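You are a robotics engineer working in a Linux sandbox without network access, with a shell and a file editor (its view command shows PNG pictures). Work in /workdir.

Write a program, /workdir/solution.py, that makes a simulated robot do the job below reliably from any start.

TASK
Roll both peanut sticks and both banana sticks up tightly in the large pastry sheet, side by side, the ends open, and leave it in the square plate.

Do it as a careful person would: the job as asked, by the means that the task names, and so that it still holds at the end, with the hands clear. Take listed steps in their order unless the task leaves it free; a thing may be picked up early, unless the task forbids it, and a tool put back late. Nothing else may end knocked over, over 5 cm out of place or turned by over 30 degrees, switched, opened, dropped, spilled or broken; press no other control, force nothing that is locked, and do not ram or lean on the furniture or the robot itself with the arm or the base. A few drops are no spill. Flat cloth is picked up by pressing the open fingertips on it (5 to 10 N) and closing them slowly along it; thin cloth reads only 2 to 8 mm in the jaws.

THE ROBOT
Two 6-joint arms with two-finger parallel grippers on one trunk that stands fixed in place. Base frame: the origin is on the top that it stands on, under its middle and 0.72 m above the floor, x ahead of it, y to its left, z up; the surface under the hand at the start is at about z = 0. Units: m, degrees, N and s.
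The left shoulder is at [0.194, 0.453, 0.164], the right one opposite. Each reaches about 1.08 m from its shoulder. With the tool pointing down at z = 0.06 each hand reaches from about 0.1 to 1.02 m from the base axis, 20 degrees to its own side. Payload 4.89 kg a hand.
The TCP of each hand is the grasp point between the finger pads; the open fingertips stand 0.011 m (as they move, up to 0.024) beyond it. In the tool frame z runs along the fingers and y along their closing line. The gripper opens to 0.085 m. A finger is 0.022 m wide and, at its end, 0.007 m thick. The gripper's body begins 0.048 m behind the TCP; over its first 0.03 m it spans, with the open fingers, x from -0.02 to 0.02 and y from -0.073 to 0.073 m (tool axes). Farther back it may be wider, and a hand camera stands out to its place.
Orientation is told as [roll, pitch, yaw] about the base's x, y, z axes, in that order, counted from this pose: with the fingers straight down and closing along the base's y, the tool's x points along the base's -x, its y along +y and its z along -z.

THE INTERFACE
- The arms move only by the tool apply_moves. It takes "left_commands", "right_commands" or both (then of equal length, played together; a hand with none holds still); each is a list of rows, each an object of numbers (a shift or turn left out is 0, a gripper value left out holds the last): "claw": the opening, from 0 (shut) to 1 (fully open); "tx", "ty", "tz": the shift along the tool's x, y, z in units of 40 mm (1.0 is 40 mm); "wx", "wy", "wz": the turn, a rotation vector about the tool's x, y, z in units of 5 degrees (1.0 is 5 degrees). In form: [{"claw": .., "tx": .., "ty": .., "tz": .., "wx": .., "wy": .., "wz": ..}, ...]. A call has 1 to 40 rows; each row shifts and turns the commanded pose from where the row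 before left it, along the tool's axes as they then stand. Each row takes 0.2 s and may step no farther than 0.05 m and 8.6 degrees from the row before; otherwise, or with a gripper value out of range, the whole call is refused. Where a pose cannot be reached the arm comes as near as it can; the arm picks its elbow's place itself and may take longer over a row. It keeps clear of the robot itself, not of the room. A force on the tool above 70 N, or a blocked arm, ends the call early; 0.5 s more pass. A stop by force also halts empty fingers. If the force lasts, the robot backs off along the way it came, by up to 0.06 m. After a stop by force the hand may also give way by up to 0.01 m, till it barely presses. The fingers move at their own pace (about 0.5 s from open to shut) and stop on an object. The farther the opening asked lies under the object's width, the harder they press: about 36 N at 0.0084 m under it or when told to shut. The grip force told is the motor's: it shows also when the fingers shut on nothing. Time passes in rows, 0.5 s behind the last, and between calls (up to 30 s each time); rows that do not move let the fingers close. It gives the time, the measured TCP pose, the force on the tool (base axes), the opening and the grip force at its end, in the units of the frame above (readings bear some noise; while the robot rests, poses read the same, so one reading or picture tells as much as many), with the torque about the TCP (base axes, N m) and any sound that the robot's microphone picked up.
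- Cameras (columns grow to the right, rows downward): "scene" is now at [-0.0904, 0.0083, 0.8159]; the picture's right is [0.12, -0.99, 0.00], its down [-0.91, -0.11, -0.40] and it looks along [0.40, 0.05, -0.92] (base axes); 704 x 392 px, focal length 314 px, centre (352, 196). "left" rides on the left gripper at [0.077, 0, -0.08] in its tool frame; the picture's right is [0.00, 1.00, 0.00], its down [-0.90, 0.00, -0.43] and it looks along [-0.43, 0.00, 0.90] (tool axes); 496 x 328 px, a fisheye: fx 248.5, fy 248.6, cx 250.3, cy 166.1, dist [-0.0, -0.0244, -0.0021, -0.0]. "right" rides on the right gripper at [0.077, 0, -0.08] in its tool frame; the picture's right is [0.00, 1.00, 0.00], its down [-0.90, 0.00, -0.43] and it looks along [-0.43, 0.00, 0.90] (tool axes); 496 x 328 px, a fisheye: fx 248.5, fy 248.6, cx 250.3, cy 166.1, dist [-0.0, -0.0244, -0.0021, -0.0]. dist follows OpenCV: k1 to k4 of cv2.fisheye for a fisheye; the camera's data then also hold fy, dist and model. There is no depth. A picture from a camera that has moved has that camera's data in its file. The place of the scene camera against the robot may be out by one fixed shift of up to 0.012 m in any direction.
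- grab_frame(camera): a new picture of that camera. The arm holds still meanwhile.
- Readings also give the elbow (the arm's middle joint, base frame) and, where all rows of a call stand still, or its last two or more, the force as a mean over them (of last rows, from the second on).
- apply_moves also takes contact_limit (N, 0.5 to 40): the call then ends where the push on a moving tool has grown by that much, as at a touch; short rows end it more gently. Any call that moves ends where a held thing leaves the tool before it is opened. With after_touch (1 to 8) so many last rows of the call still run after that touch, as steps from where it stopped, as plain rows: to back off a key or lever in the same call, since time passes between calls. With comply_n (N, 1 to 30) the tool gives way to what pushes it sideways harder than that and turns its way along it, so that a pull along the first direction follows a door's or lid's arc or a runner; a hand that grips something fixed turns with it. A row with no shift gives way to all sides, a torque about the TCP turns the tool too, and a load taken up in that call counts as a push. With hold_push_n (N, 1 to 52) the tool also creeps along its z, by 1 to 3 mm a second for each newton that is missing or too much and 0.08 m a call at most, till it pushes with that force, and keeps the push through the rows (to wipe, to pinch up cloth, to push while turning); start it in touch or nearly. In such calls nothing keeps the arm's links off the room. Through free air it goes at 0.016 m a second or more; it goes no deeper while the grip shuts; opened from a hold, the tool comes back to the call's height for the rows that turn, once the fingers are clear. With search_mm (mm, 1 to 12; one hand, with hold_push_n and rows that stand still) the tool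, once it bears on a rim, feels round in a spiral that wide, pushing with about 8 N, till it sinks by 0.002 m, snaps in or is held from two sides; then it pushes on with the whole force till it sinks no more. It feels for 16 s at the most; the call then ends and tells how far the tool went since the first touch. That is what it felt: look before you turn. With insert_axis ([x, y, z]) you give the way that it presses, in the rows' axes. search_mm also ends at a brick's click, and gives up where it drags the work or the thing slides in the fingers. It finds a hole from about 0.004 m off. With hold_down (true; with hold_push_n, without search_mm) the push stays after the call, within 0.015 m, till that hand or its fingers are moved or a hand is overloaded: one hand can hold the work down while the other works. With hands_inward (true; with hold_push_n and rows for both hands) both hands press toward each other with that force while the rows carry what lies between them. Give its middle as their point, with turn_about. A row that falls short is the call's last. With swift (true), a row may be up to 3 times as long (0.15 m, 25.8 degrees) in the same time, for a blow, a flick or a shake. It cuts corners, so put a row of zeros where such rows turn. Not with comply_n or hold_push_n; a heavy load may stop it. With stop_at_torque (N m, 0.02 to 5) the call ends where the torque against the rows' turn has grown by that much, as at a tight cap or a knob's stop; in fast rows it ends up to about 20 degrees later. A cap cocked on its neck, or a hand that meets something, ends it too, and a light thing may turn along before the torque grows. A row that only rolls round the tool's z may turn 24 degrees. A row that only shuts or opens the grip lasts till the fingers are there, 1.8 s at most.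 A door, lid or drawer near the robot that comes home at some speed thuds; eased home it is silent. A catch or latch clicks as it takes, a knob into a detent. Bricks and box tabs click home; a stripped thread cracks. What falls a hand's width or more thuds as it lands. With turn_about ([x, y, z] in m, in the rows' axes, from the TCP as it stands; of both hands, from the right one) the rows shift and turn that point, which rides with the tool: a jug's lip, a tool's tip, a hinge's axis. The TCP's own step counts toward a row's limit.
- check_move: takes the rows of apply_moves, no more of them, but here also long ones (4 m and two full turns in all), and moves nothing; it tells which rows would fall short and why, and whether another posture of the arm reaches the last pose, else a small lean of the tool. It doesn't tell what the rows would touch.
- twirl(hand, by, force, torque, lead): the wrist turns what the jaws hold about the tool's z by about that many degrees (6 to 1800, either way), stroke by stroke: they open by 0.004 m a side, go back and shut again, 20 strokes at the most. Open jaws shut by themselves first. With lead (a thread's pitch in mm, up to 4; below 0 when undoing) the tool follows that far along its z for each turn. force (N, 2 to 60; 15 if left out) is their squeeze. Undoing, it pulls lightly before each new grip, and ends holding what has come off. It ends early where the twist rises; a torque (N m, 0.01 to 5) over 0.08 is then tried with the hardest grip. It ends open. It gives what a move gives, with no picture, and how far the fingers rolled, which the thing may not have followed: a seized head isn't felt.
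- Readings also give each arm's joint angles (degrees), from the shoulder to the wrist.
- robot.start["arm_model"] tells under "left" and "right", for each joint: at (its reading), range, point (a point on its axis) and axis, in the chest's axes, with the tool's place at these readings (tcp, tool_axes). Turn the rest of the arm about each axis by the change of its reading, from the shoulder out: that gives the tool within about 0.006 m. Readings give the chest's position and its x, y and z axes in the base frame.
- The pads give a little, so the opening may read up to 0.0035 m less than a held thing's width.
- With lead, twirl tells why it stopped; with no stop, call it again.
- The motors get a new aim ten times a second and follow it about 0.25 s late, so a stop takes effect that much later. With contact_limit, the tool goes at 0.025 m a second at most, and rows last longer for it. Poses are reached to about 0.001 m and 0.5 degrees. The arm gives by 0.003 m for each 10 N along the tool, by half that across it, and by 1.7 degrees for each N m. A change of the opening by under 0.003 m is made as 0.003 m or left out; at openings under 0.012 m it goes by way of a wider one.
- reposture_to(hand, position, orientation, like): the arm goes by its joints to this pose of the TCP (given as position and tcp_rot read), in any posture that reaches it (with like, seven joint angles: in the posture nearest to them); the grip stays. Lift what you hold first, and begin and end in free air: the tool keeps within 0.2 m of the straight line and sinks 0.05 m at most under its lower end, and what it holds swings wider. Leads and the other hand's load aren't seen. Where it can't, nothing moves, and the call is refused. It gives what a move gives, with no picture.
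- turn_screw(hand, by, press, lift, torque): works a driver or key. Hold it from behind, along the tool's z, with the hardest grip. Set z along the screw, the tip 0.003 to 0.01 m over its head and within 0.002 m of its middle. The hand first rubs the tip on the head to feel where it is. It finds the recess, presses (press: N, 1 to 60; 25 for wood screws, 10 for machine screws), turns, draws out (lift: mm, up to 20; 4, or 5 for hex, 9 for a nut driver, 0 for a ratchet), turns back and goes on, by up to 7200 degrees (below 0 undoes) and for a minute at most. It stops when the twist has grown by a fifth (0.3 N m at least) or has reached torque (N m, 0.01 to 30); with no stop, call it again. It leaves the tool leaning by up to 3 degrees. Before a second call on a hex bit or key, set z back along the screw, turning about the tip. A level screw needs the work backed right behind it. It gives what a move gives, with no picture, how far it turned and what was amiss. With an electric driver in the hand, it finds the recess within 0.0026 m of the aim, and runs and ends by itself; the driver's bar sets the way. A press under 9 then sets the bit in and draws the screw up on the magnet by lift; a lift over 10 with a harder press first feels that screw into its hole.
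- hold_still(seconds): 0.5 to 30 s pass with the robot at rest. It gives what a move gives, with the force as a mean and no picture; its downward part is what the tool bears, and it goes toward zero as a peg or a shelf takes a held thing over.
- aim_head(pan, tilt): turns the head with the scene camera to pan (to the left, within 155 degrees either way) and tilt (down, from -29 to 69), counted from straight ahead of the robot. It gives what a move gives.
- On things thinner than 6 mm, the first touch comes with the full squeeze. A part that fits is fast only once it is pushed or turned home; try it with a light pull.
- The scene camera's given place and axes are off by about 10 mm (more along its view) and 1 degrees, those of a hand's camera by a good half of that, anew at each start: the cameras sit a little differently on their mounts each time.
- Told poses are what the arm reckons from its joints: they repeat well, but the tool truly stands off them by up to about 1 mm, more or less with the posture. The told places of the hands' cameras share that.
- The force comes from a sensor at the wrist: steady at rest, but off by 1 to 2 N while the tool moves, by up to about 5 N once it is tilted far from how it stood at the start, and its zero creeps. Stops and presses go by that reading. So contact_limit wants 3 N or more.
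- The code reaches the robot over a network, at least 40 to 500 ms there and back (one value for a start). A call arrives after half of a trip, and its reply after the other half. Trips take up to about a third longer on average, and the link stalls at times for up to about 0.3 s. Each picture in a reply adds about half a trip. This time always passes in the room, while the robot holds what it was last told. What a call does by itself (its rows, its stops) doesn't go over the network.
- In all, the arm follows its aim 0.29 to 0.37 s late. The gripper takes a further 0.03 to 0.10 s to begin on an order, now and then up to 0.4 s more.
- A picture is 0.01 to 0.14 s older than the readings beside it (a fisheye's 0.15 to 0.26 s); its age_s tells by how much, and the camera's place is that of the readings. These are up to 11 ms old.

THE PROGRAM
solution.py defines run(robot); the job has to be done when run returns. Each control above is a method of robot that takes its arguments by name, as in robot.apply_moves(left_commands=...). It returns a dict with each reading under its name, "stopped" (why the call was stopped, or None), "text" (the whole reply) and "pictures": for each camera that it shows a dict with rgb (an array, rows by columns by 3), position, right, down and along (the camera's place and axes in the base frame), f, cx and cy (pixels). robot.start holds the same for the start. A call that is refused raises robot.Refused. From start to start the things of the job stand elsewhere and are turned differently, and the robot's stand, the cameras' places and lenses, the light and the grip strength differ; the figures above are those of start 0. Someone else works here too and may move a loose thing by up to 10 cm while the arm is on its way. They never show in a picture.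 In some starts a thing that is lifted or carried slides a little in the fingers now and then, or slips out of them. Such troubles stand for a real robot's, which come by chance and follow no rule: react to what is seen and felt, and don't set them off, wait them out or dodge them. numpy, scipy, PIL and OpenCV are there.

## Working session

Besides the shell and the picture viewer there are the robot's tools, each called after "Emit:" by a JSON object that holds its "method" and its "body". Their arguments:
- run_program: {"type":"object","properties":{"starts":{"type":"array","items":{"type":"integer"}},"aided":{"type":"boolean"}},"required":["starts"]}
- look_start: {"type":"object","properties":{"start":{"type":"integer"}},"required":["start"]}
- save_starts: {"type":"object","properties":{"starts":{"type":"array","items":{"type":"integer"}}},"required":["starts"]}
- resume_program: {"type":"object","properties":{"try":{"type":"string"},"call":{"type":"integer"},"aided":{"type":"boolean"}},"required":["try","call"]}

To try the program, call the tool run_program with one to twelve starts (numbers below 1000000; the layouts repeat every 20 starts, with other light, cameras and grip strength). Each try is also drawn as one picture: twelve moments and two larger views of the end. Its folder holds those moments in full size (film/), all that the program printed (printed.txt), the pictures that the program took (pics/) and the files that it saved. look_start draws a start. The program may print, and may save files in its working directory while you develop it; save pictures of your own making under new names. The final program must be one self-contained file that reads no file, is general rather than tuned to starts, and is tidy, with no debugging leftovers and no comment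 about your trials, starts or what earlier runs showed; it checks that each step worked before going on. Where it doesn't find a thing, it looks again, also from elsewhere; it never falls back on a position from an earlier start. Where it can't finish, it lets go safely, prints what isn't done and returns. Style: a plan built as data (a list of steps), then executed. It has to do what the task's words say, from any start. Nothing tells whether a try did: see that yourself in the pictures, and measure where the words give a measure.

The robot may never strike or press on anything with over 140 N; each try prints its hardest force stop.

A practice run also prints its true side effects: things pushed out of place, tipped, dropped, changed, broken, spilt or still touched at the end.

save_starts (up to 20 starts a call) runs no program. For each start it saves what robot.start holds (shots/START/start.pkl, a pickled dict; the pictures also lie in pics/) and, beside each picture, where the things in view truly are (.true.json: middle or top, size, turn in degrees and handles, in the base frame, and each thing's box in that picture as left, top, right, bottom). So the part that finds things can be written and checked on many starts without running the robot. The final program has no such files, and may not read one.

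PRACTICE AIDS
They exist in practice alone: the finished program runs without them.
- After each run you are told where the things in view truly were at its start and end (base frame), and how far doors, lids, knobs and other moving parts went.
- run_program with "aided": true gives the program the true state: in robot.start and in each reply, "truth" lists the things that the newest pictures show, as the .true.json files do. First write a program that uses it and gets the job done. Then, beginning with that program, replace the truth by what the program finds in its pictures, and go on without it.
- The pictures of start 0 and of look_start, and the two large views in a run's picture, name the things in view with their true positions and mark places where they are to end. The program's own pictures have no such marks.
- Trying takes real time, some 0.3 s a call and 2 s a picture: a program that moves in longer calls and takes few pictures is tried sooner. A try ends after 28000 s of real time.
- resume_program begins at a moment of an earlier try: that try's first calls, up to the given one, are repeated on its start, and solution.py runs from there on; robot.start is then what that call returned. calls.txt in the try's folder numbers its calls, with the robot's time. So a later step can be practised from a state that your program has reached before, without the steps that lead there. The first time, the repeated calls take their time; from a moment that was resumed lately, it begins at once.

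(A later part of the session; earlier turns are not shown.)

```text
truly, at the end (base frame, m): plate top [0.43, -0.251, 0.004], turned 90.0 degrees; large pastry sheet middle [0.409, -0.232, 0.018], its own corners [[0.448, -0.242, 0.005], [0.354, -0.204, 0.006], [0.407, -0.207, 0.053], [0.448, -0.311, 0.015]], 35% lying open; peanut stick middle [0.431, -0.256, 0.031], turned -39.0 degrees; peanut stick middle [0.317, -0.146, 0.008], turned 40.0 degrees; banana stick middle [0.425, -0.253, 0.015], turned -49.0 degrees; banana stick middle [0.308, -0.111, 0.013], turned 26.0 degrees; square plate middle [0.43, -0.251, 0.018], turned 90.0 degrees; peanut roll middle [0.467, -0.217, 0.009], turned 121.0 degrees; peanut roll middle [0.471, -0.204, 0.009], turned 122.0 degrees; peanut roll middle [0.48, -0.197, 0.009], turned 123.0 degrees; peanut roll middle [0.488, -0.191, 0.011], turned 127.0 degrees; wide bowl middle [0.412, -0.027, 0.041], turned 90.0 degrees; pastry wrapper middle [0.414, -0.056, 0.006], its own corners [[0.435, -0.065, 0.007], [0.416, -0.028, 0.004], [0.392, -0.048, 0.004], [0.411, -0.081, 0.019]], 100% lying open; pastry wrapper middle [0.425, -0.051, 0.008], its own corners [[0.449, -0.067, 0.019], [0.451, -0.029, 0.006], [0.395, -0.035, 0.005], [0.404, -0.072, 0.01]], 100% lying open; pastry wrapper middle [0.416, -0.047, 0.009], its own corners [[0.444, -0.064, 0.015], [0.437, -0.025, 0.008], [0.389, -0.031, 0.005], [0.393, -0.069, 0.01]], 100% lying open; pastry wrapper middle [0.433, -0.04, 0.011], its own corners [[0.46, -0.059, 0.022], [0.446, -0.015, 0.009], [0.405, -0.023, 0.008], [0.416, -0.061, 0.01]], 100% lying open
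Could not put the roll in the plate: the jaws close too far.
Could not put the roll in the plate: a closed roll is not to be seen.
Could not put the roll in the plate: a closed roll is not to be seen.
Could not put the roll in the plate: a closed roll is not to be seen.
Could not put the roll in the plate: a closed roll is not to be seen.
Not done: put the roll in the plate; leave the roll tightly closed.

start 500: the program ran to its end; ended at 175 s after 125 calls; force stops 0; side effects: bananastick broken; picture: runs/066_start500/film.png
truly, at the start (base frame, m): plate top [0.43, -0.151, 0.004], turned 90.0 degrees; large pastry sheet middle [0.181, 0.062, 0.008], its own corners [[0.075, 0.112, 0.008], [0.091, -0.012, 0.008], [0.287, 0.012, 0.008], [0.272, 0.136, 0.008]], 100% lying open; peanut stick middle [0.193, 0.344, 0.012], turned 0.0 degrees; peanut stick middle [0.193, 0.303, 0.012], turned 0.0 degrees; banana stick middle [0.193, 0.262, 0.012], turned 0.0 degrees; banana stick middle [0.193, 0.221, 0.012], turned 0.0 degrees; wide bowl middle [0.412, 0.073, 0.041], turned 90.0 degrees; pastry wrapper middle [0.433, 0.06, 0.011], its own corners [[0.46, 0.041, 0.022], [0.446, 0.085, 0.009], [0.405, 0.077, 0.008], [0.416, 0.039, 0.01]], 100% lying open; pastry wrapper middle [0.448, 0.088, 0.01], its own corners [[0.467, 0.068, 0.02], [0.458, 0.111, 0.027], [0.431, 0.107, 0.004], [0.431, 0.062, 0.004]], 93% lying open; pastry wrapper middle [0.43, 0.066, 0.009], its own corners [[0.464, 0.048, 0.023], [0.443, 0.091, 0.008], [0.398, 0.084, 0.006], [0.412, 0.042, 0.008]], 100% lying open; pastry wrapper middle [0.434, 0.073, 0.008], its own corners [[0.467, 0.057, 0.022], [0.449, 0.096, 0.011], [0.402, 0.088, 0.006], [0.414, 0.049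, 0.008]], 100% lying open; pastry wrapper middle [0.419, 0.066, 0.01], its own corners [[0.455, 0.062, 0.014], [0.427, 0.097, 0.006], [0.385, 0.071, 0.006], [0.407, 0.034, 0.01]], 100% lying open; pastry wrapper middle [0.425, 0.049, 0.008], its own corners [[0.449, 0.033, 0.019], [0.451, 0.071, 0.006], [0.395, 0.065, 0.005], [0.404, 0.028, 0.01]], 100% lying open; pastry wrapper middle [0.412, 0.064, 0.01], its own corners [[0.441, 0.054, 0.012], [0.425, 0.09, 0.008], [0.386, 0.077, 0.006], [0.403, 0.034, 0.01]], 100% lying open; pastry wrapper middle [0.431, 0.077, 0.007], its own corners [[0.466, 0.066, 0.02], [0.445, 0.106, 0.012], [0.395, 0.085, 0.005], [0.413, 0.05, 0.008]], 100% lying open; pastry wrapper middle [0.416, 0.053, 0.009], its own corners [[0.444, 0.036, 0.015], [0.437, 0.075, 0.008], [0.389, 0.069, 0.005], [0.393, 0.031, 0.01]], 100% lying open
truly, at the end (base frame, m): plate top [0.43, -0.151, 0.004], turned 90.0 degrees; large pastry sheet middle [0.184, 0.05, 0.01], its own corners [[0.216, 0.133, 0.039], [0.147, 0.119, 0.039], [0.131, -0.052, 0.008], [0.256, -0.038, 0.008]], 87% lying open; peanut stick middle [0.181, 0.064, 0.017], turned 4.0 degrees; peanut stick middle [0.181, 0.047, 0.017], turned 4.0 degrees; banana stick middle [0.177, 0.102, 0.017], turned 9.0 degrees; banana stick middle [0.183, 0.048, 0.033], turned 3.0 degrees; rolling board middle [0.181, 0.062, 0.004], turned -83.0 degrees; wide bowl middle [0.412, 0.073, 0.041], turned 90.0 degrees; pastry wrapper middle [0.419, 0.066, 0.01], its own corners [[0.455, 0.062, 0.014], [0.427, 0.097, 0.006], [0.385, 0.071, 0.006], [0.407, 0.034, 0.01]], 100% lying open; filling tray middle [0.193, 0.282, 0.006], turned -90.0 degrees; pastry wrapper middle [0.43, 0.066, 0.009], its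 own corners [[0.464, 0.048, 0.023], [0.443, 0.091, 0.008], [0.398, 0.084, 0.006], [0.412, 0.042, 0.008]], 100% lying open; pastry wrapper middle [0.433, 0.06, 0.011], its own corners [[0.46, 0.041, 0.022], [0.446, 0.085, 0.009], [0.405, 0.077, 0.008], [0.416, 0.039, 0.01]], 100% lying open; pastry wrapper middle [0.431, 0.077, 0.007], its own corners [[0.466, 0.066, 0.02], [0.445, 0.106, 0.012], [0.395, 0.085, 0.005], [0.413, 0.05, 0.008]], 100% lying open; pastry wrapper middle [0.434, 0.073, 0.008], its own corners [[0.467, 0.057, 0.022], [0.449, 0.096, 0.011], [0.402, 0.088, 0.006], [0.414, 0.049, 0.008]], 100% lying open; pastry wrapper middle [0.448, 0.088, 0.01], its own corners [[0.467, 0.068, 0.02], [0.458, 0.111, 0.027], [0.431, 0.107, 0.004], [0.431, 0.062, 0.004]], 93% lying open; ribbed bowl middle [0.42, 0.229, 0.041], turned 90.0 degrees
Could not wind the inner flap round the sticks: the inner flap does not lie over the sticks.
Could not wind the inner flap round the sticks: the jaws did not get the sheet.
Could not wind the inner flap round the sticks: the jaws did not get the sheet.
Could not wind the inner flap round the sticks: the inner flap does not lie over the sticks.
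Not done: wind the inner flap round the sticks; wind the outer flap round them; close the roll on both sides; tighten the roll; find room in the plate; put the roll in the plate; leave the roll tightly closed.

start 602: the program ran to its end; ended at 210 s after 147 calls; force stops 0; side effects: none; picture: runs/066_start602/film.png
truly, at the start (base frame, m): plate top [0.48, -0.201, 0.004], turned 90.0 degrees; large pastry sheet middle [0.248, 0.0, 0.008], its own corners [[0.149, 0.063, 0.008], [0.149, -0.062, 0.008], [0.347, -0.062, 0.008], [0.347, 0.063, 0.008]], 100% lying open; peanut stick middle [0.244, 0.286, 0.012], turned 3.0 degrees; peanut stick middle [0.246, 0.245, 0.012], turned 3.0 degrees; banana stick middle [0.248, 0.204, 0.012], turned 3.0 degrees; banana stick middle [0.251, 0.163, 0.012], turned 3.0 degrees; wide bowl middle [0.462, 0.023, 0.041], turned 90.0 degrees; pastry wrapper middle [0.483, 0.01, 0.011], its own corners [[0.51, -0.009, 0.022], [0.496, 0.035, 0.009], [0.455, 0.027, 0.008], [0.466, -0.011, 0.01]], 100% lying open; pastry wrapper middle [0.462, 0.014, 0.01], its own corners [[0.491, 0.004, 0.012], [0.475, 0.04, 0.008], [0.436, 0.027, 0.006], [0.453, -0.016, 0.01]], 100% lying open; pastry wrapper middle [0.469, 0.016, 0.01], its own corners [[0.505, 0.012, 0.014], [0.477, 0.047, 0.006], [0.435, 0.021, 0.006], [0.457, -0.016, 0.01]], 100% lying open; pastry wrapper middle [0.466, 0.003, 0.009], its own corners [[0.494, -0.014, 0.015], [0.487, 0.025, 0.008], [0.439, 0.019, 0.005], [0.443, -0.019, 0.01]], 100% lying open; pastry wrapper middle [0.48, 0.016, 0.009], its own corners [[0.514, -0.002, 0.023], [0.493, 0.041, 0.008], [0.448, 0.034, 0.006], [0.462, -0.008, 0.008]], 100% lying open; pastry wrapper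 middle [0.462, 0.018, 0.009], its own corners [[0.487, 0.001, 0.011], [0.484, 0.044, 0.006], [0.439, 0.032, 0.006], [0.437, -0.007, 0.006]], 100% lying open; pastry wrapper middle [0.475, -0.001, 0.008], its own corners [[0.499, -0.017, 0.019], [0.501, 0.021, 0.006], [0.445, 0.015, 0.005], [0.454, -0.022, 0.01]], 100% lying open; pastry wrapper middle [0.484, 0.023, 0.008], its own corners [[0.517, 0.007, 0.022], [0.499, 0.046, 0.011], [0.452, 0.038, 0.006], [0.464, -0.001, 0.008]], 100% lying open; pastry wrapper middle [0.498, 0.038, 0.01], its own corners [[0.517, 0.018, 0.02], [0.508, 0.061, 0.027], [0.481, 0.057, 0.004], [0.481, 0.012, 0.004]], 93% lying open
truly, at the end (base frame, m): plate top [0.479, -0.201, 0.004], turned 90.0 degrees; large pastry sheet middle [0.476, -0.199, 0.022], its own corners [[0.509, -0.25, 0.036], [0.428, -0.161, 0.04], [0.448, -0.142, 0.02], [0.534, -0.231, 0.022]], 27% lying open; peanut stick middle [0.479, -0.198, 0.013], turned -46.0 degrees; peanut stick middle [0.467, -0.209, 0.013], turned -46.0 degrees; banana stick middle [0.466, -0.208, 0.029], turned -47.0 degrees; square plate middle [0.48, -0.201, 0.018], turned 90.0 degrees; peanut roll middle [0.514, -0.165, 0.009], turned 123.0 degrees; peanut roll middle [0.521, -0.154, 0.009], turned 123.0 degrees; peanut roll middle [0.53, -0.147, 0.009], turned 123.0 degrees; peanut roll middle [0.538, -0.141, 0.011], turned 126.0 degrees; wide bowl middle [0.462, 0.023, 0.041], turned 90.0 degrees; pastry wrapper middle [0.469, 0.016, 0.01], its own corners [[0.505, 0.012, 0.014], [0.477, 0.047, 0.006], [0.435, 0.021, 0.006], [0.457, -0.016, 0.01]], 100% lying open; pastry wrapper middle [0.483, 0.01, 0.011], its own corners [[0.51, -0.009, 0.022], [0.496, 0.035, 0.009],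 [0.455, 0.027, 0.008], [0.466, -0.011, 0.01]], 100% lying open; pastry wrapper middle [0.48, 0.016, 0.009], its own corners [[0.514, -0.002, 0.023], [0.493, 0.041, 0.008], [0.448, 0.034, 0.006], [0.462, -0.008, 0.008]], 100% lying open; pastry wrapper middle [0.484, 0.023, 0.008], its own corners [[0.517, 0.007, 0.022], [0.499, 0.046, 0.011], [0.452, 0.038, 0.006], [0.464, -0.001, 0.008]], 100% lying open; pastry wrapper middle [0.481, 0.027, 0.007], its own corners [[0.516, 0.016, 0.02], [0.495, 0.056, 0.012], [0.445, 0.035, 0.005], [0.463, 0.0, 0.008]], 100% lying open
The roll lies in the plate.

start 606: the program ran to its end; ended at 267 s after 169 calls; force stops 0; side effects: none; picture: runs/066_start606/film.png
truly, at the start (base frame, m): plate top [0.48, -0.201, 0.004], turned 90.0 degrees; large pastry sheet middle [0.244, 0.005, 0.008], its own corners [[0.154, 0.081, 0.008], [0.137, -0.043, 0.008], [0.333, -0.071, 0.008], [0.35, 0.053, 0.008]], 100% lying open; peanut stick middle [0.243, 0.294, 0.012], turned 0.0 degrees; peanut stick middle [0.243, 0.253, 0.012], turned 0.0 degrees; banana stick middle [0.243, 0.212, 0.012], turned 0.0 degrees; banana stick middle [0.243, 0.171, 0.012], turned 0.0 degrees; wide bowl middle [0.462, 0.023, 0.041], turned 90.0 degrees; pastry wrapper middle [0.498, 0.038, 0.01], its own corners [[0.517, 0.018, 0.02], [0.508, 0.061, 0.027], [0.481, 0.057, 0.004], [0.481, 0.012, 0.004]], 93% lying open; pastry wrapper middle [0.462, 0.014, 0.01], its own corners [[0.491, 0.004, 0.012], [0.475, 0.04, 0.008], [0.436, 0.027, 0.006], [0.453, -0.016, 0.01]], 100% lying open; pastry wrapper middle [0.469, 0.016, 0.01], its own corners [[0.505, 0.012, 0.014], [0.477, 0.047, 0.006], [0.435, 0.021, 0.006], [0.457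, -0.016, 0.01]], 100% lying open; pastry wrapper middle [0.483, 0.01, 0.011], its own corners [[0.51, -0.009, 0.022], [0.496, 0.035, 0.009], [0.455, 0.027, 0.008], [0.466, -0.011, 0.01]], 100% lying open; pastry wrapper middle [0.462, 0.018, 0.009], its own corners [[0.487, 0.001, 0.011], [0.484, 0.044, 0.006], [0.439, 0.032, 0.006], [0.437, -0.007, 0.006]], 100% lying open; pastry wrapper middle [0.48, 0.016, 0.009], its own corners [[0.514, -0.002, 0.023], [0.493, 0.041, 0.008], [0.448, 0.034, 0.006], [0.462, -0.008, 0.008]], 100% lying open; pastry wrapper middle [0.484, 0.023, 0.008], its own corners [[0.517, 0.007, 0.022], [0.499, 0.046, 0.011], [0.452, 0.038, 0.006], [0.464, -0.001, 0.008]], 100% lying open; pastry wrapper middle [0.481, 0.027, 0.007], its own corners [[0.516, 0.016, 0.02], [0.495, 0.056, 0.012], [0.445, 0.035, 0.005], [0.463, 0.0, 0.008]], 100% lying open; pastry wrapper middle [0.466, 0.003, 0.009], its own corners [[0.494, -0.014, 0.015], [0.487, 0.025, 0.008], [0.439, 0.019, 0.005], [0.443, -0.019, 0.01]], 100% lying open
truly, at the end (base frame, m): plate top [0.479, -0.201, 0.004], turned 90.0 degrees; large pastry sheet middle [0.485, -0.196, 0.016], its own corners [[0.562, -0.218, 0.007], [0.484, -0.136, 0.016], [0.446, -0.146, 0.036], [0.527, -0.239, 0.033]], 45% lying open; peanut stick middle [0.477, -0.196, 0.013], turned -46.0 degrees; banana stick middle [0.476, -0.194, 0.029], turned -45.0 degrees; square plate middle [0.479, -0.201, 0.018], turned 90.0 degrees; peanut roll middle [0.521, -0.154, 0.009], turned 123.0 degrees; peanut roll middle [0.53, -0.147, 0.009], turned 123.0 degrees; peanut roll middle [0.538, -0.141, 0.011], turned 126.0 degrees; pastry wrapper middle [0.475, -0.001, 0.008], its own corners [[0.499, -0.017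, 0.019], [0.501, 0.021, 0.006], [0.445, 0.015, 0.005], [0.454, -0.022, 0.01]], 100% lying open; pastry wrapper middle [0.469, -0.001, 0.006], its own corners [[0.476, -0.025, 0.014], [0.495, 0.001, 0.005], [0.464, 0.028, 0.004], [0.441, -0.005, 0.005]], 100% lying open; pastry wrapper middle [0.466, 0.003, 0.009], its own corners [[0.494, -0.014, 0.015], [0.487, 0.025, 0.008], [0.439, 0.019, 0.005], [0.443, -0.019, 0.01]], 100% lying open; pastry wrapper middle [0.483, 0.01, 0.011], its own corners [[0.51, -0.009, 0.022], [0.496, 0.035, 0.009], [0.455, 0.027, 0.008], [0.466, -0.011, 0.01]], 100% lying open; wide bowl middle [0.462, 0.023, 0.041], turned 90.0 degrees; pastry wrapper middle [0.48, 0.016, 0.009], its own corners [[0.514, -0.002, 0.023], [0.493, 0.041, 0.008], [0.448, 0.034, 0.006], [0.462, -0.008, 0.008]], 100% lying open; pastry wrapper middle [0.462, 0.014, 0.01], its own corners [[0.491, 0.004, 0.012], [0.475, 0.04, 0.008], [0.436, 0.027, 0.006], [0.453, -0.016, 0.01]], 100% lying open; pastry wrapper middle [0.469, 0.016, 0.01], its own corners [[0.505, 0.012, 0.014], [0.477, 0.047, 0.006], [0.435, 0.021, 0.006], [0.457, -0.016, 0.01]], 100% lying open
Could not wind the inner flap round the sticks: the jaws did not get the sheet.
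Could not wind the inner flap round the sticks: the jaws did not get the sheet.
Could not put the roll in the plate: the roll does not lie in the plate.
Could not put the roll in the plate: the roll lies too wide open for the jaws.
Could not put the roll in the plate: the roll lies too wide open for the jaws.
Could not put the roll in the plate: the roll lies too wide open for the jaws.
Could not put the roll in the plate: the roll lies too wide open for the jaws.
Not done: put the roll in the plate; leave the roll tightly closed.

start 612: the program ran to its end; ended at 233 s after 157 calls; force stops 0; side effects: none; picture: runs/066_start612/film.png
truly, at the start (base frame, m): plate top [0.485, -0.203, 0.004], turned 90.0 degrees; large pastry sheet middle [0.269, 0.002, 0.008], its own corners [[0.171, 0.066, 0.008], [0.169, -0.059, 0.008], [0.367, -0.062, 0.008], [0.369, 0.063, 0.008]], 100% lying open; peanut stick middle [0.243, 0.294, 0.012], turned 0.0 degrees; peanut stick middle [0.243, 0.253, 0.012], turned 0.0 degrees; banana stick middle [0.243, 0.212, 0.012], turned 0.0 degrees; banana stick middle [0.243, 0.171, 0.012], turned 0.0 degrees; wide bowl middle [0.462, 0.023, 0.041], turned 90.0 degrees; pastry wrapper middle [0.483, 0.01, 0.011], its own corners [[0.51, -0.009, 0.022], [0.496, 0.035, 0.009], [0.455, 0.027, 0.008], [0.466, -0.011, 0.01]], 100% lying open; pastry wrapper middle [0.462, 0.014, 0.01], its own corners [[0.491, 0.004, 0.012], [0.475, 0.04, 0.008], [0.436, 0.027, 0.006], [0.453, -0.016, 0.01]], 100% lying open; pastry wrapper middle [0.469, 0.016, 0.01], its own corners [[0.505, 0.012, 0.014], [0.477, 0.047, 0.006], [0.435, 0.021, 0.006], [0.457, -0.016, 0.01]], 100% lying open; pastry wrapper middle [0.466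, 0.003, 0.009], its own corners [[0.494, -0.014, 0.015], [0.487, 0.025, 0.008], [0.439, 0.019, 0.005], [0.443, -0.019, 0.01]], 100% lying open; pastry wrapper middle [0.48, 0.016, 0.009], its own corners [[0.514, -0.002, 0.023], [0.493, 0.041, 0.008], [0.448, 0.034, 0.006], [0.462, -0.008, 0.008]], 100% lying open; pastry wrapper middle [0.462, 0.018, 0.009], its own corners [[0.487, 0.001, 0.011], [0.484, 0.044, 0.006], [0.439, 0.032, 0.006], [0.437, -0.007, 0.006]], 100% lying open; pastry wrapper middle [0.475, -0.001, 0.008], its own corners [[0.499, -0.017, 0.019], [0.501, 0.021, 0.006], [0.445, 0.015, 0.005], [0.454, -0.022, 0.01]], 100% lying open; pastry wrapper middle [0.484, 0.023, 0.008], its own corners [[0.517, 0.007, 0.022], [0.499, 0.046, 0.011], [0.452, 0.038, 0.006], [0.464, -0.001, 0.008]], 100% lying open; pastry wrapper middle [0.498, 0.038, 0.01], its own corners [[0.517, 0.018, 0.02], [0.508, 0.061, 0.027], [0.481, 0.057, 0.004], [0.481, 0.012, 0.004]], 93% lying open
truly, at the end (base frame, m): plate top [0.485, -0.203, 0.004], turned 90.0 degrees; large pastry sheet middle [0.457, -0.205, 0.013], its own corners [[0.541, -0.185, 0.018], [0.447, -0.112, 0.015], [0.412, -0.165, 0.015], [0.515, -0.231, 0.016]], 58% lying open; peanut stick middle [0.466, -0.189, 0.014], turned -34.0 degrees; peanut stick middle [0.442, -0.22, 0.013], turned -33.0 degrees; banana stick middle [0.505, -0.168, 0.013], turned -46.0 degrees; square plate middle [0.485, -0.203, 0.018], turned 90.0 degrees; peanut roll middle [0.521, -0.162, 0.009], turned 130.0 degrees; peanut roll middle [0.528, -0.155, 0.009], turned 130.0 degrees; peanut roll middle [0.537, -0.148, 0.009], turned 129.0 degrees; peanut roll middle [0.545, -0.142, 0.011], turned 129.0 degrees; wide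 bowl middle [0.462, 0.023, 0.041], turned 90.0 degrees; pastry wrapper middle [0.462, 0.014, 0.01], its own corners [[0.491, 0.004, 0.012], [0.475, 0.04, 0.008], [0.436, 0.027, 0.006], [0.453, -0.016, 0.01]], 100% lying open; pastry wrapper middle [0.48, 0.016, 0.009], its own corners [[0.514, -0.002, 0.023], [0.493, 0.041, 0.008], [0.448, 0.034, 0.006], [0.462, -0.008, 0.008]], 100% lying open; pastry wrapper middle [0.484, 0.023, 0.008], its own corners [[0.517, 0.007, 0.022], [0.499, 0.046, 0.011], [0.452, 0.038, 0.006], [0.464, -0.001, 0.008]], 100% lying open; pastry wrapper middle [0.481, 0.027, 0.007], its own corners [[0.516, 0.016, 0.02], [0.495, 0.056, 0.012], [0.445, 0.035, 0.005], [0.463, 0.0, 0.008]], 100% lying open; rolling board middle [0.269, 0.002, 0.004], turned -91.0 degrees
Could not leave the roll tightly closed: the roll has come open.
Could not leave the roll tightly closed: the roll lies too wide open for the jaws.
Could not leave the roll tightly closed: the roll lies too wide open for the jaws.
Not done: leave the roll tightly closed.

start 615: the program ran to its end; ended at 233 s after 148 calls; force stops 0; side effects: none; picture: runs/066_start615/film.png
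truly, at the start (base frame, m): plate top [0.48, -0.201, 0.004], turned 90.0 degrees; large pastry sheet middle [0.235, -0.013, 0.008], its own corners [[0.158, 0.075, 0.008], [0.122, -0.045, 0.008], [0.312, -0.102, 0.008], [0.348, 0.018, 0.008]], 100% lying open; peanut stick middle [0.243, 0.294, 0.012], turned 0.0 degrees; peanut stick middle [0.243, 0.253, 0.012], turned 0.0 degrees; banana stick middle [0.243, 0.212, 0.012], turned 0.0 degrees; banana stick middle [0.243, 0.171, 0.012], turned 0.0 degrees; wide bowl middle [0.462, 0.023, 0.041], turned 90.0 degrees; pastry wrapper middle [0.498, 0.038, 0.01], its own corners [[0.517, 0.018, 0.02], [0.508, 0.061, 0.027], [0.481, 0.057, 0.004], [0.481, 0.012, 0.004]], 93% lying open; peanut roll middle [0.619, 0.031, 0.009], turned 106.0 degrees; pastry wrapper middle [0.483, 0.01, 0.011], its own corners [[0.51, -0.009, 0.022], [0.496, 0.035, 0.009], [0.455, 0.027, 0.008], [0.466, -0.011, 0.01]], 100% lying open; pastry wrapper middle [0.48, 0.016, 0.009], its own corners [[0.514, -0.002, 0.023], [0.493, 0.041, 0.008], [0.448, 0.034, 0.006], [0.462, -0.008, 0.008]], 100% lying open; pastry wrapper middle [0.484, 0.023, 0.008], its own corners [[0.517, 0.007, 0.022], [0.499, 0.046, 0.011], [0.452, 0.038, 0.006], [0.464, -0.001, 0.008]], 100% lying open; pastry wrapper middle [0.475, -0.001, 0.008], its own corners [[0.499, -0.017, 0.019], [0.501, 0.021, 0.006], [0.445, 0.015, 0.005], [0.454, -0.022, 0.01]], 100% lying open; pastry wrapper middle [0.469, 0.016, 0.01], its own corners [[0.505, 0.012, 0.014], [0.477, 0.047, 0.006], [0.435, 0.021, 0.006], [0.457, -0.016, 0.01]], 100% lying open; pastry wrapper middle [0.481, 0.027, 0.007], its own corners [[0.516, 0.016, 0.02], [0.495, 0.056, 0.012], [0.445, 0.035, 0.005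], [0.463, 0.0, 0.008]], 100% lying open; pastry wrapper middle [0.466, 0.003, 0.009], its own corners [[0.494, -0.014, 0.015], [0.487, 0.025, 0.008], [0.439, 0.019, 0.005], [0.443, -0.019, 0.01]], 100% lying open
truly, at the end (base frame, m): plate top [0.48, -0.201, 0.004], turned 90.0 degrees; large pastry sheet middle [0.473, -0.203, 0.025], its own corners [[0.501, -0.261, 0.033], [0.418, -0.172, 0.034], [0.448, -0.142, 0.024], [0.531, -0.232, 0.025]], 24% lying open; peanut stick middle [0.476, -0.197, 0.013], turned -46.0 degrees; peanut stick middle [0.465, -0.209, 0.013], turned -46.0 degrees; banana stick middle [0.478, -0.199, 0.029], turned -46.0 degrees; square plate middle [0.48, -0.201, 0.018], turned 90.0 degrees; peanut roll middle [0.514, -0.165, 0.009], turned 123.0 degrees; peanut roll middle [0.521, -0.154, 0.009], turned 123.0 degrees; peanut roll middle [0.53, -0.147, 0.009], turned 123.0 degrees; peanut roll middle [0.538, -0.141, 0.011], turned 126.0 degrees; wide bowl middle [0.462, 0.023, 0.041], turned 90.0 degrees; pastry wrapper middle [0.48, 0.016, 0.009], its own corners [[0.514, -0.002, 0.023], [0.493, 0.041, 0.008], [0.448, 0.034, 0.006], [0.462, -0.008, 0.008]], 100% lying open; pastry wrapper middle [0.484, 0.023, 0.008], its own corners [[0.517, 0.007, 0.022], [0.499, 0.046, 0.011], [0.452, 0.038, 0.006], [0.464, -0.001, 0.008]], 100% lying open; pastry wrapper middle [0.481, 0.027, 0.007], its own corners [[0.516, 0.016, 0.02], [0.495, 0.056, 0.012], [0.445, 0.035, 0.005], [0.463, 0.0, 0.008]], 100% lying open; pastry wrapper middle [0.498, 0.038, 0.01], its own corners [[0.517, 0.018, 0.02], [0.508, 0.061, 0.027], [0.481, 0.057, 0.004], [0.481, 0.012, 0.004]], 93% lying open; rolling board middle [0.235, -0.013, 0.004], turned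 -107.0 degrees
The roll lies in the plate.

start 616: the program ran to its end; ended at 244 s after 152 calls; force stops 0; side effects: none; picture: runs/066_start616/film.png
truly, at the start (base frame, m): plate top [0.48, -0.201, 0.004], turned 90.0 degrees; large pastry sheet middle [0.256, 0.012, 0.008], its own corners [[0.163, 0.084, 0.008], [0.151, -0.041, 0.008], [0.348, -0.06, 0.008], [0.36, 0.064, 0.008]], 100% lying open; peanut stick middle [0.243, 0.294, 0.012], turned 0.0 degrees; peanut stick middle [0.243, 0.253, 0.012], turned 0.0 degrees; banana stick middle [0.243, 0.212, 0.012], turned 0.0 degrees; banana stick middle [0.243, 0.171, 0.012], turned 0.0 degrees; wide bowl middle [0.462, 0.023, 0.041], turned 90.0 degrees; pastry wrapper middle [0.483, 0.01, 0.011], its own corners [[0.51, -0.009, 0.022], [0.496, 0.035, 0.009], [0.455, 0.027, 0.008], [0.466, -0.011, 0.01]], 100% lying open; pastry wrapper middle [0.462, 0.014, 0.01], its own corners [[0.491, 0.004, 0.012], [0.475, 0.04, 0.008], [0.436, 0.027, 0.006], [0.453, -0.016, 0.01]], 100% lying open; pastry wrapper middle [0.469, 0.016, 0.01], its own corners [[0.505, 0.012, 0.014], [0.477, 0.047, 0.006], [0.435, 0.021, 0.006], [0.457, -0.016, 0.01]], 100% lying open; pastry wrapper middle [0.48, 0.016, 0.009], its own corners [[0.514, -0.002, 0.023], [0.493, 0.041, 0.008], [0.448, 0.034, 0.006], [0.462, -0.008, 0.008]], 100% lying open; pastry wrapper middle [0.462, 0.018, 0.009], its own corners [[0.487, 0.001, 0.011], [0.484, 0.044, 0.006], [0.439, 0.032, 0.006], [0.437, -0.007, 0.006]], 100% lying open; pastry wrapper middle [0.466, 0.003, 0.009], its own corners [[0.494, -0.014, 0.015], [0.487, 0.025, 0.008], [0.439, 0.019, 0.005], [0.443, -0.019, 0.01]], 100% lying open; pastry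 wrapper middle [0.498, 0.038, 0.01], its own corners [[0.517, 0.018, 0.02], [0.508, 0.061, 0.027], [0.481, 0.057, 0.004], [0.481, 0.012, 0.004]], 93% lying open; pastry wrapper middle [0.484, 0.023, 0.008], its own corners [[0.517, 0.007, 0.022], [0.499, 0.046, 0.011], [0.452, 0.038, 0.006], [0.464, -0.001, 0.008]], 100% lying open; pastry wrapper middle [0.475, -0.001, 0.008], its own corners [[0.499, -0.017, 0.019], [0.501, 0.021, 0.006], [0.445, 0.015, 0.005], [0.454, -0.022, 0.01]], 100% lying open
truly, at the end (base frame, m): plate top [0.479, -0.201, 0.004], turned 90.0 degrees; large pastry sheet middle [0.475, -0.201, 0.024], its own corners [[0.505, -0.256, 0.035], [0.423, -0.168, 0.037], [0.451, -0.139, 0.023], [0.532, -0.232, 0.022]], 26% lying open; peanut stick middle [0.478, -0.197, 0.013], turned -46.0 degrees; peanut stick middle [0.466, -0.208, 0.013], turned -46.0 degrees; banana stick middle [0.465, -0.208, 0.029], turned -46.0 degrees; square plate middle [0.48, -0.201, 0.018], turned 90.0 degrees; peanut roll middle [0.514, -0.165, 0.009], turned 123.0 degrees; peanut roll middle [0.521, -0.154, 0.009], turned 123.0 degrees; peanut roll middle [0.53, -0.147, 0.009], turned 123.0 degrees; peanut roll middle [0.538, -0.141, 0.011], turned 126.0 degrees; wide bowl middle [0.462, 0.023, 0.041], turned 90.0 degrees; pastry wrapper middle [0.462, 0.014, 0.01], its own corners [[0.491, 0.004, 0.012], [0.475, 0.04, 0.008], [0.436, 0.027, 0.006], [0.453, -0.016, 0.01]], 100% lying open; pastry wrapper middle [0.469, 0.016, 0.01], its own corners [[0.505, 0.012, 0.014], [0.477, 0.047, 0.006], [0.435, 0.021, 0.006], [0.457, -0.016, 0.01]], 100% lying open; pastry wrapper middle [0.483, 0.01, 0.011], its own corners [[0.51, -0.009, 0.022], [0.496, 0.035,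 0.009], [0.455, 0.027, 0.008], [0.466, -0.011, 0.01]], 100% lying open; pastry wrapper middle [0.48, 0.016, 0.009], its own corners [[0.514, -0.002, 0.023], [0.493, 0.041, 0.008], [0.448, 0.034, 0.006], [0.462, -0.008, 0.008]], 100% lying open; pastry wrapper middle [0.484, 0.023, 0.008], its own corners [[0.517, 0.007, 0.022], [0.499, 0.046, 0.011], [0.452, 0.038, 0.006], [0.464, -0.001, 0.008]], 100% lying open
The roll lies in the plate.

start 617: the program ran to its end; ended at 204 s after 146 calls; force stops 0; side effects: none; picture: runs/066_start617/film.png
truly, at the start (base frame, m): plate top [0.48, -0.201, 0.004], turned 90.0 degrees; large pastry sheet middle [0.249, 0.003, 0.008], its own corners [[0.152, 0.07, 0.008], [0.147, -0.055, 0.008], [0.345, -0.063, 0.008], [0.35, 0.062, 0.008]], 100% lying open; peanut stick middle [0.243, 0.294, 0.012], turned 0.0 degrees; peanut stick middle [0.243, 0.253, 0.012], turned 0.0 degrees; banana stick middle [0.243, 0.212, 0.012], turned 0.0 degrees; banana stick middle [0.243, 0.171, 0.012], turned 0.0 degrees; wide bowl middle [0.462, 0.023, 0.041], turned 90.0 degrees; pastry wrapper middle [0.462, 0.014, 0.01], its own corners [[0.491, 0.004, 0.012], [0.475, 0.04, 0.008], [0.436, 0.027, 0.006], [0.453, -0.016, 0.01]], 100% lying open; pastry wrapper middle [0.469, 0.016, 0.01], its own corners [[0.505, 0.012, 0.014], [0.477, 0.047, 0.006], [0.435, 0.021, 0.006], [0.457, -0.016, 0.01]], 100% lying open; pastry wrapper middle [0.466, 0.003, 0.009], its own corners [[0.494, -0.014, 0.015], [0.487, 0.025, 0.008], [0.439, 0.019, 0.005], [0.443, -0.019, 0.01]], 100% lying open; pastry wrapper middle [0.483, 0.01, 0.011], its own corners [[0.51, -0.009, 0.022], [0.496, 0.035, 0.009], [0.455, 0.027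, 0.008], [0.466, -0.011, 0.01]], 100% lying open; pastry wrapper middle [0.48, 0.016, 0.009], its own corners [[0.514, -0.002, 0.023], [0.493, 0.041, 0.008], [0.448, 0.034, 0.006], [0.462, -0.008, 0.008]], 100% lying open; pastry wrapper middle [0.464, -0.006, 0.006], its own corners [[0.485, -0.015, 0.007], [0.466, 0.022, 0.004], [0.442, 0.002, 0.004], [0.461, -0.031, 0.019]], 100% lying open; pastry wrapper middle [0.475, -0.001, 0.008], its own corners [[0.499, -0.017, 0.019], [0.501, 0.021, 0.006], [0.445, 0.015, 0.005], [0.454, -0.022, 0.01]], 100% lying open; pastry wrapper middle [0.484, 0.023, 0.008], its own corners [[0.517, 0.007, 0.022], [0.499, 0.046, 0.011], [0.452, 0.038, 0.006], [0.464, -0.001, 0.008]], 100% lying open; pastry wrapper middle [0.481, 0.027, 0.007], its own corners [[0.516, 0.016, 0.02], [0.495, 0.056, 0.012], [0.445, 0.035, 0.005], [0.463, 0.0, 0.008]], 100% lying open
truly, at the end (base frame, m): plate top [0.48, -0.201, 0.004], turned 90.0 degrees; large pastry sheet middle [0.249, -0.003, 0.011], its own corners [[0.301, 0.079, 0.03], [0.194, 0.081, 0.026], [0.193, -0.038, 0.03], [0.31, -0.042, 0.025]], 76% lying open; peanut stick middle [0.249, 0.025, 0.017], turned -2.0 degrees; peanut stick middle [0.247, -0.015, 0.018], turned -1.0 degrees; banana stick middle [0.254, 0.003, 0.018], turned -1.0 degrees; banana stick middle [0.246, -0.033, 0.017], turned -1.0 degrees; rolling board middle [0.249, 0.003, 0.004], turned -92.0 degrees; wide bowl middle [0.462, 0.023, 0.041], turned 90.0 degrees; pastry wrapper middle [0.469, 0.016, 0.01], its own corners [[0.505, 0.012, 0.014], [0.477, 0.047, 0.006], [0.435, 0.021, 0.006], [0.457, -0.016, 0.01]], 100% lying open; pastry wrapper middle [0.48, 0.016, 0.009], its own corners [[0.514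, -0.002, 0.023], [0.493, 0.041, 0.008], [0.448, 0.034, 0.006], [0.462, -0.008, 0.008]], 100% lying open; pastry wrapper middle [0.483, 0.01, 0.011], its own corners [[0.51, -0.009, 0.022], [0.496, 0.035, 0.009], [0.455, 0.027, 0.008], [0.466, -0.011, 0.01]], 100% lying open; pastry wrapper middle [0.481, 0.027, 0.007], its own corners [[0.516, 0.016, 0.02], [0.495, 0.056, 0.012], [0.445, 0.035, 0.005], [0.463, 0.0, 0.008]], 100% lying open; pastry wrapper middle [0.484, 0.023, 0.008], its own corners [[0.517, 0.007, 0.022], [0.499, 0.046, 0.011], [0.452, 0.038, 0.006], [0.464, -0.001, 0.008]], 100% lying open; filling tray middle [0.243, 0.232, 0.006], turned -90.0 degrees; pastry wrapper middle [0.498, 0.038, 0.01], its own corners [[0.517, 0.018, 0.02], [0.508, 0.061, 0.027], [0.481, 0.057, 0.004], [0.481, 0.012, 0.004]], 93% lying open; ribbed bowl middle [0.47, 0.179, 0.041], turned 90.0 degrees
Could not close the roll on both sides: the inner flap does not lie over the sticks.
Could not close the roll on both sides: the jaws did not get the sheet.
Could not close the roll on both sides: the jaws did not get the sheet.
Could not close the roll on both sides: the inner flap does not lie over the sticks.
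Not done: close the roll on both sides; tighten the roll; find room in the plate; put the roll in the plate; leave the roll tightly closed.

start 618: the program ran to its end; ended at 216 s after 146 calls; force stops 0; side effects: none; picture: runs/066_start618/film.png
truly, at the start (base frame, m): plate top [0.488, -0.205, 0.004], turned 89.0 degrees; large pastry sheet middle [0.235, -0.007, 0.008], its own corners [[0.143, 0.065, 0.008], [0.13, -0.059, 0.008], [0.327, -0.079, 0.008], [0.34, 0.045, 0.008]], 100% lying open; peanut stick middle [0.243, 0.294, 0.012], turned 0.0 degrees; peanut stick middle [0.243, 0.253, 0.012], turned 0.0 degrees; banana stick middle [0.243, 0.212, 0.012], turned 0.0 degrees; banana stick middle [0.243, 0.171, 0.012], turned 0.0 degrees; wide bowl middle [0.462, 0.023, 0.041], turned 90.0 degrees; pastry wrapper middle [0.483, 0.01, 0.011], its own corners [[0.51, -0.009, 0.022], [0.496, 0.035, 0.009], [0.455, 0.027, 0.008], [0.466, -0.011, 0.01]], 100% lying open; pastry wrapper middle [0.462, 0.014, 0.01], its own corners [[0.491, 0.004, 0.012], [0.475, 0.04, 0.008], [0.436, 0.027, 0.006], [0.453, -0.016, 0.01]], 100% lying open; pastry wrapper middle [0.469, 0.016, 0.01], its own corners [[0.505, 0.012, 0.014], [0.477, 0.047, 0.006], [0.435, 0.021, 0.006], [0.457, -0.016, 0.01]], 100% lying open; pastry wrapper middle [0.48, 0.016, 0.009], its own corners [[0.514, -0.002, 0.023], [0.493, 0.041, 0.008], [0.448, 0.034, 0.006], [0.462, -0.008, 0.008]], 100% lying open; pastry wrapper middle [0.462, 0.018, 0.009], its own corners [[0.487, 0.001, 0.011], [0.484, 0.044, 0.006], [0.439, 0.032, 0.006], [0.437, -0.007, 0.006]], 100% lying open; pastry wrapper middle [0.466, 0.003, 0.009], its own corners [[0.494, -0.014,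 0.015], [0.487, 0.025, 0.008], [0.439, 0.019, 0.005], [0.443, -0.019, 0.01]], 100% lying open; pastry wrapper middle [0.498, 0.038, 0.01], its own corners [[0.517, 0.018, 0.02], [0.508, 0.061, 0.027], [0.481, 0.057, 0.004], [0.481, 0.012, 0.004]], 93% lying open; pastry wrapper middle [0.484, 0.023, 0.008], its own corners [[0.517, 0.007, 0.022], [0.499, 0.046, 0.011], [0.452, 0.038, 0.006], [0.464, -0.001, 0.008]], 100% lying open; pastry wrapper middle [0.475, -0.001, 0.008], its own corners [[0.499, -0.017, 0.019], [0.501, 0.021, 0.006], [0.445, 0.015, 0.005], [0.454, -0.022, 0.01]], 100% lying open
truly, at the end (base frame, m): plate top [0.488, -0.205, 0.004], turned 89.0 degrees; large pastry sheet middle [0.485, -0.206, 0.023], its own corners [[0.516, -0.261, 0.035], [0.432, -0.176, 0.036], [0.458, -0.144, 0.021], [0.539, -0.239, 0.019]], 25% lying open; peanut stick middle [0.489, -0.205, 0.013], turned -46.0 degrees; peanut stick middle [0.476, -0.215, 0.013], turned -46.0 degrees; square plate middle [0.488, -0.205, 0.018], turned 89.0 degrees; peanut roll middle [0.523, -0.169, 0.009], turned 122.0 degrees; peanut roll middle [0.53, -0.159, 0.009], turned 122.0 degrees; peanut roll middle [0.54, -0.152, 0.009], turned 122.0 degrees; peanut roll middle [0.548, -0.146, 0.011], turned 126.0 degrees; wide bowl middle [0.462, 0.023, 0.041], turned 90.0 degrees; pastry wrapper middle [0.462, 0.014, 0.01], its own corners [[0.491, 0.004, 0.012], [0.475, 0.04, 0.008], [0.436, 0.027, 0.006], [0.453, -0.016, 0.01]], 100% lying open; pastry wrapper middle [0.483, 0.01, 0.011], its own corners [[0.51, -0.009, 0.022], [0.496, 0.035, 0.009], [0.455, 0.027, 0.008], [0.466, -0.011, 0.01]], 100% lying open; pastry wrapper middle [0.469, 0.016, 0.01], its own corners [[0.505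, 0.012, 0.014], [0.477, 0.047, 0.006], [0.435, 0.021, 0.006], [0.457, -0.016, 0.01]], 100% lying open; pastry wrapper middle [0.48, 0.016, 0.009], its own corners [[0.514, -0.002, 0.023], [0.493, 0.041, 0.008], [0.448, 0.034, 0.006], [0.462, -0.008, 0.008]], 100% lying open; pastry wrapper middle [0.484, 0.023, 0.008], its own corners [[0.517, 0.007, 0.022], [0.499, 0.046, 0.011], [0.452, 0.038, 0.006], [0.464, -0.001, 0.008]], 100% lying open; pastry wrapper middle [0.481, 0.027, 0.007], its own corners [[0.516, 0.016, 0.02], [0.495, 0.056, 0.012], [0.445, 0.035, 0.005], [0.463, 0.0, 0.008]], 100% lying open
The roll lies in the plate.

start 619: the program ran to its end; ended at 209 s after 146 calls; force stops 0; side effects: none; picture: runs/066_start619/film.png
truly, at the start (base frame, m): plate top [0.48, -0.201, 0.004], turned 90.0 degrees; large pastry sheet middle [0.251, -0.006, 0.008], its own corners [[0.149, 0.051, 0.008], [0.156, -0.074, 0.008], [0.353, -0.064, 0.008], [0.347, 0.061, 0.008]], 100% lying open; peanut stick middle [0.243, 0.294, 0.012], turned 0.0 degrees; peanut stick middle [0.243, 0.253, 0.012], turned 0.0 degrees; banana stick middle [0.243, 0.212, 0.012], turned 0.0 degrees; banana stick middle [0.243, 0.171, 0.012], turned 0.0 degrees; wide bowl middle [0.462, 0.023, 0.041], turned 90.0 degrees; pastry wrapper middle [0.483, 0.01, 0.011], its own corners [[0.51, -0.009, 0.022], [0.496, 0.035, 0.009], [0.455, 0.027, 0.008], [0.466, -0.011, 0.01]], 100% lying open; pastry wrapper middle [0.462, 0.014, 0.01], its own corners [[0.491, 0.004, 0.012], [0.475, 0.04, 0.008], [0.436, 0.027, 0.006], [0.453, -0.016, 0.01]], 100% lying open; pastry wrapper middle [0.469, 0.016, 0.01], its own corners [[0.505, 0.012, 0.014], [0.477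, 0.047, 0.006], [0.435, 0.021, 0.006], [0.457, -0.016, 0.01]], 100% lying open; pastry wrapper middle [0.48, 0.016, 0.009], its own corners [[0.514, -0.002, 0.023], [0.493, 0.041, 0.008], [0.448, 0.034, 0.006], [0.462, -0.008, 0.008]], 100% lying open; pastry wrapper middle [0.466, 0.003, 0.009], its own corners [[0.494, -0.014, 0.015], [0.487, 0.025, 0.008], [0.439, 0.019, 0.005], [0.443, -0.019, 0.01]], 100% lying open; pastry wrapper middle [0.462, 0.018, 0.009], its own corners [[0.487, 0.001, 0.011], [0.484, 0.044, 0.006], [0.439, 0.032, 0.006], [0.437, -0.007, 0.006]], 100% lying open; pastry wrapper middle [0.484, 0.023, 0.008], its own corners [[0.517, 0.007, 0.022], [0.499, 0.046, 0.011], [0.452, 0.038, 0.006], [0.464, -0.001, 0.008]], 100% lying open; pastry wrapper middle [0.498, 0.038, 0.01], its own corners [[0.517, 0.018, 0.02], [0.508, 0.061, 0.027], [0.481, 0.057, 0.004], [0.481, 0.012, 0.004]], 93% lying open; pastry wrapper middle [0.475, -0.001, 0.008], its own corners [[0.499, -0.017, 0.019], [0.501, 0.021, 0.006], [0.445, 0.015, 0.005], [0.454, -0.022, 0.01]], 100% lying open
truly, at the end (base frame, m): plate top [0.479, -0.201, 0.004], turned 90.0 degrees; large pastry sheet middle [0.475, -0.202, 0.024], its own corners [[0.509, -0.259, 0.035], [0.422, -0.174, 0.034], [0.452, -0.14, 0.023], [0.531, -0.236, 0.023]], 25% lying open; peanut stick middle [0.479, -0.199, 0.013], turned -46.0 degrees; peanut stick middle [0.467, -0.211, 0.013], turned -46.0 degrees; banana stick middle [0.467, -0.21, 0.029], turned -47.0 degrees; square plate middle [0.48, -0.201, 0.018], turned 90.0 degrees; peanut roll middle [0.514, -0.165, 0.009], turned 123.0 degrees; peanut roll middle [0.521, -0.154, 0.009], turned 123.0 degrees; peanut roll middle [0.53,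 -0.147, 0.009], turned 123.0 degrees; peanut roll middle [0.538, -0.141, 0.011], turned 126.0 degrees; wide bowl middle [0.462, 0.023, 0.041], turned 90.0 degrees; pastry wrapper middle [0.462, 0.014, 0.01], its own corners [[0.491, 0.004, 0.012], [0.475, 0.04, 0.008], [0.436, 0.027, 0.006], [0.453, -0.016, 0.01]], 100% lying open; pastry wrapper middle [0.469, 0.016, 0.01], its own corners [[0.505, 0.012, 0.014], [0.477, 0.047, 0.006], [0.435, 0.021, 0.006], [0.457, -0.016, 0.01]], 100% lying open; pastry wrapper middle [0.483, 0.01, 0.011], its own corners [[0.51, -0.009, 0.022], [0.496, 0.035, 0.009], [0.455, 0.027, 0.008], [0.466, -0.011, 0.01]], 100% lying open; pastry wrapper middle [0.48, 0.016, 0.009], its own corners [[0.514, -0.002, 0.023], [0.493, 0.041, 0.008], [0.448, 0.034, 0.006], [0.462, -0.008, 0.008]], 100% lying open; pastry wrapper middle [0.484, 0.023, 0.008], its own corners [[0.517, 0.007, 0.022], [0.499, 0.046, 0.011], [0.452, 0.038, 0.006], [0.464, -0.001, 0.008]], 100% lying open
The roll lies in the plate.
```

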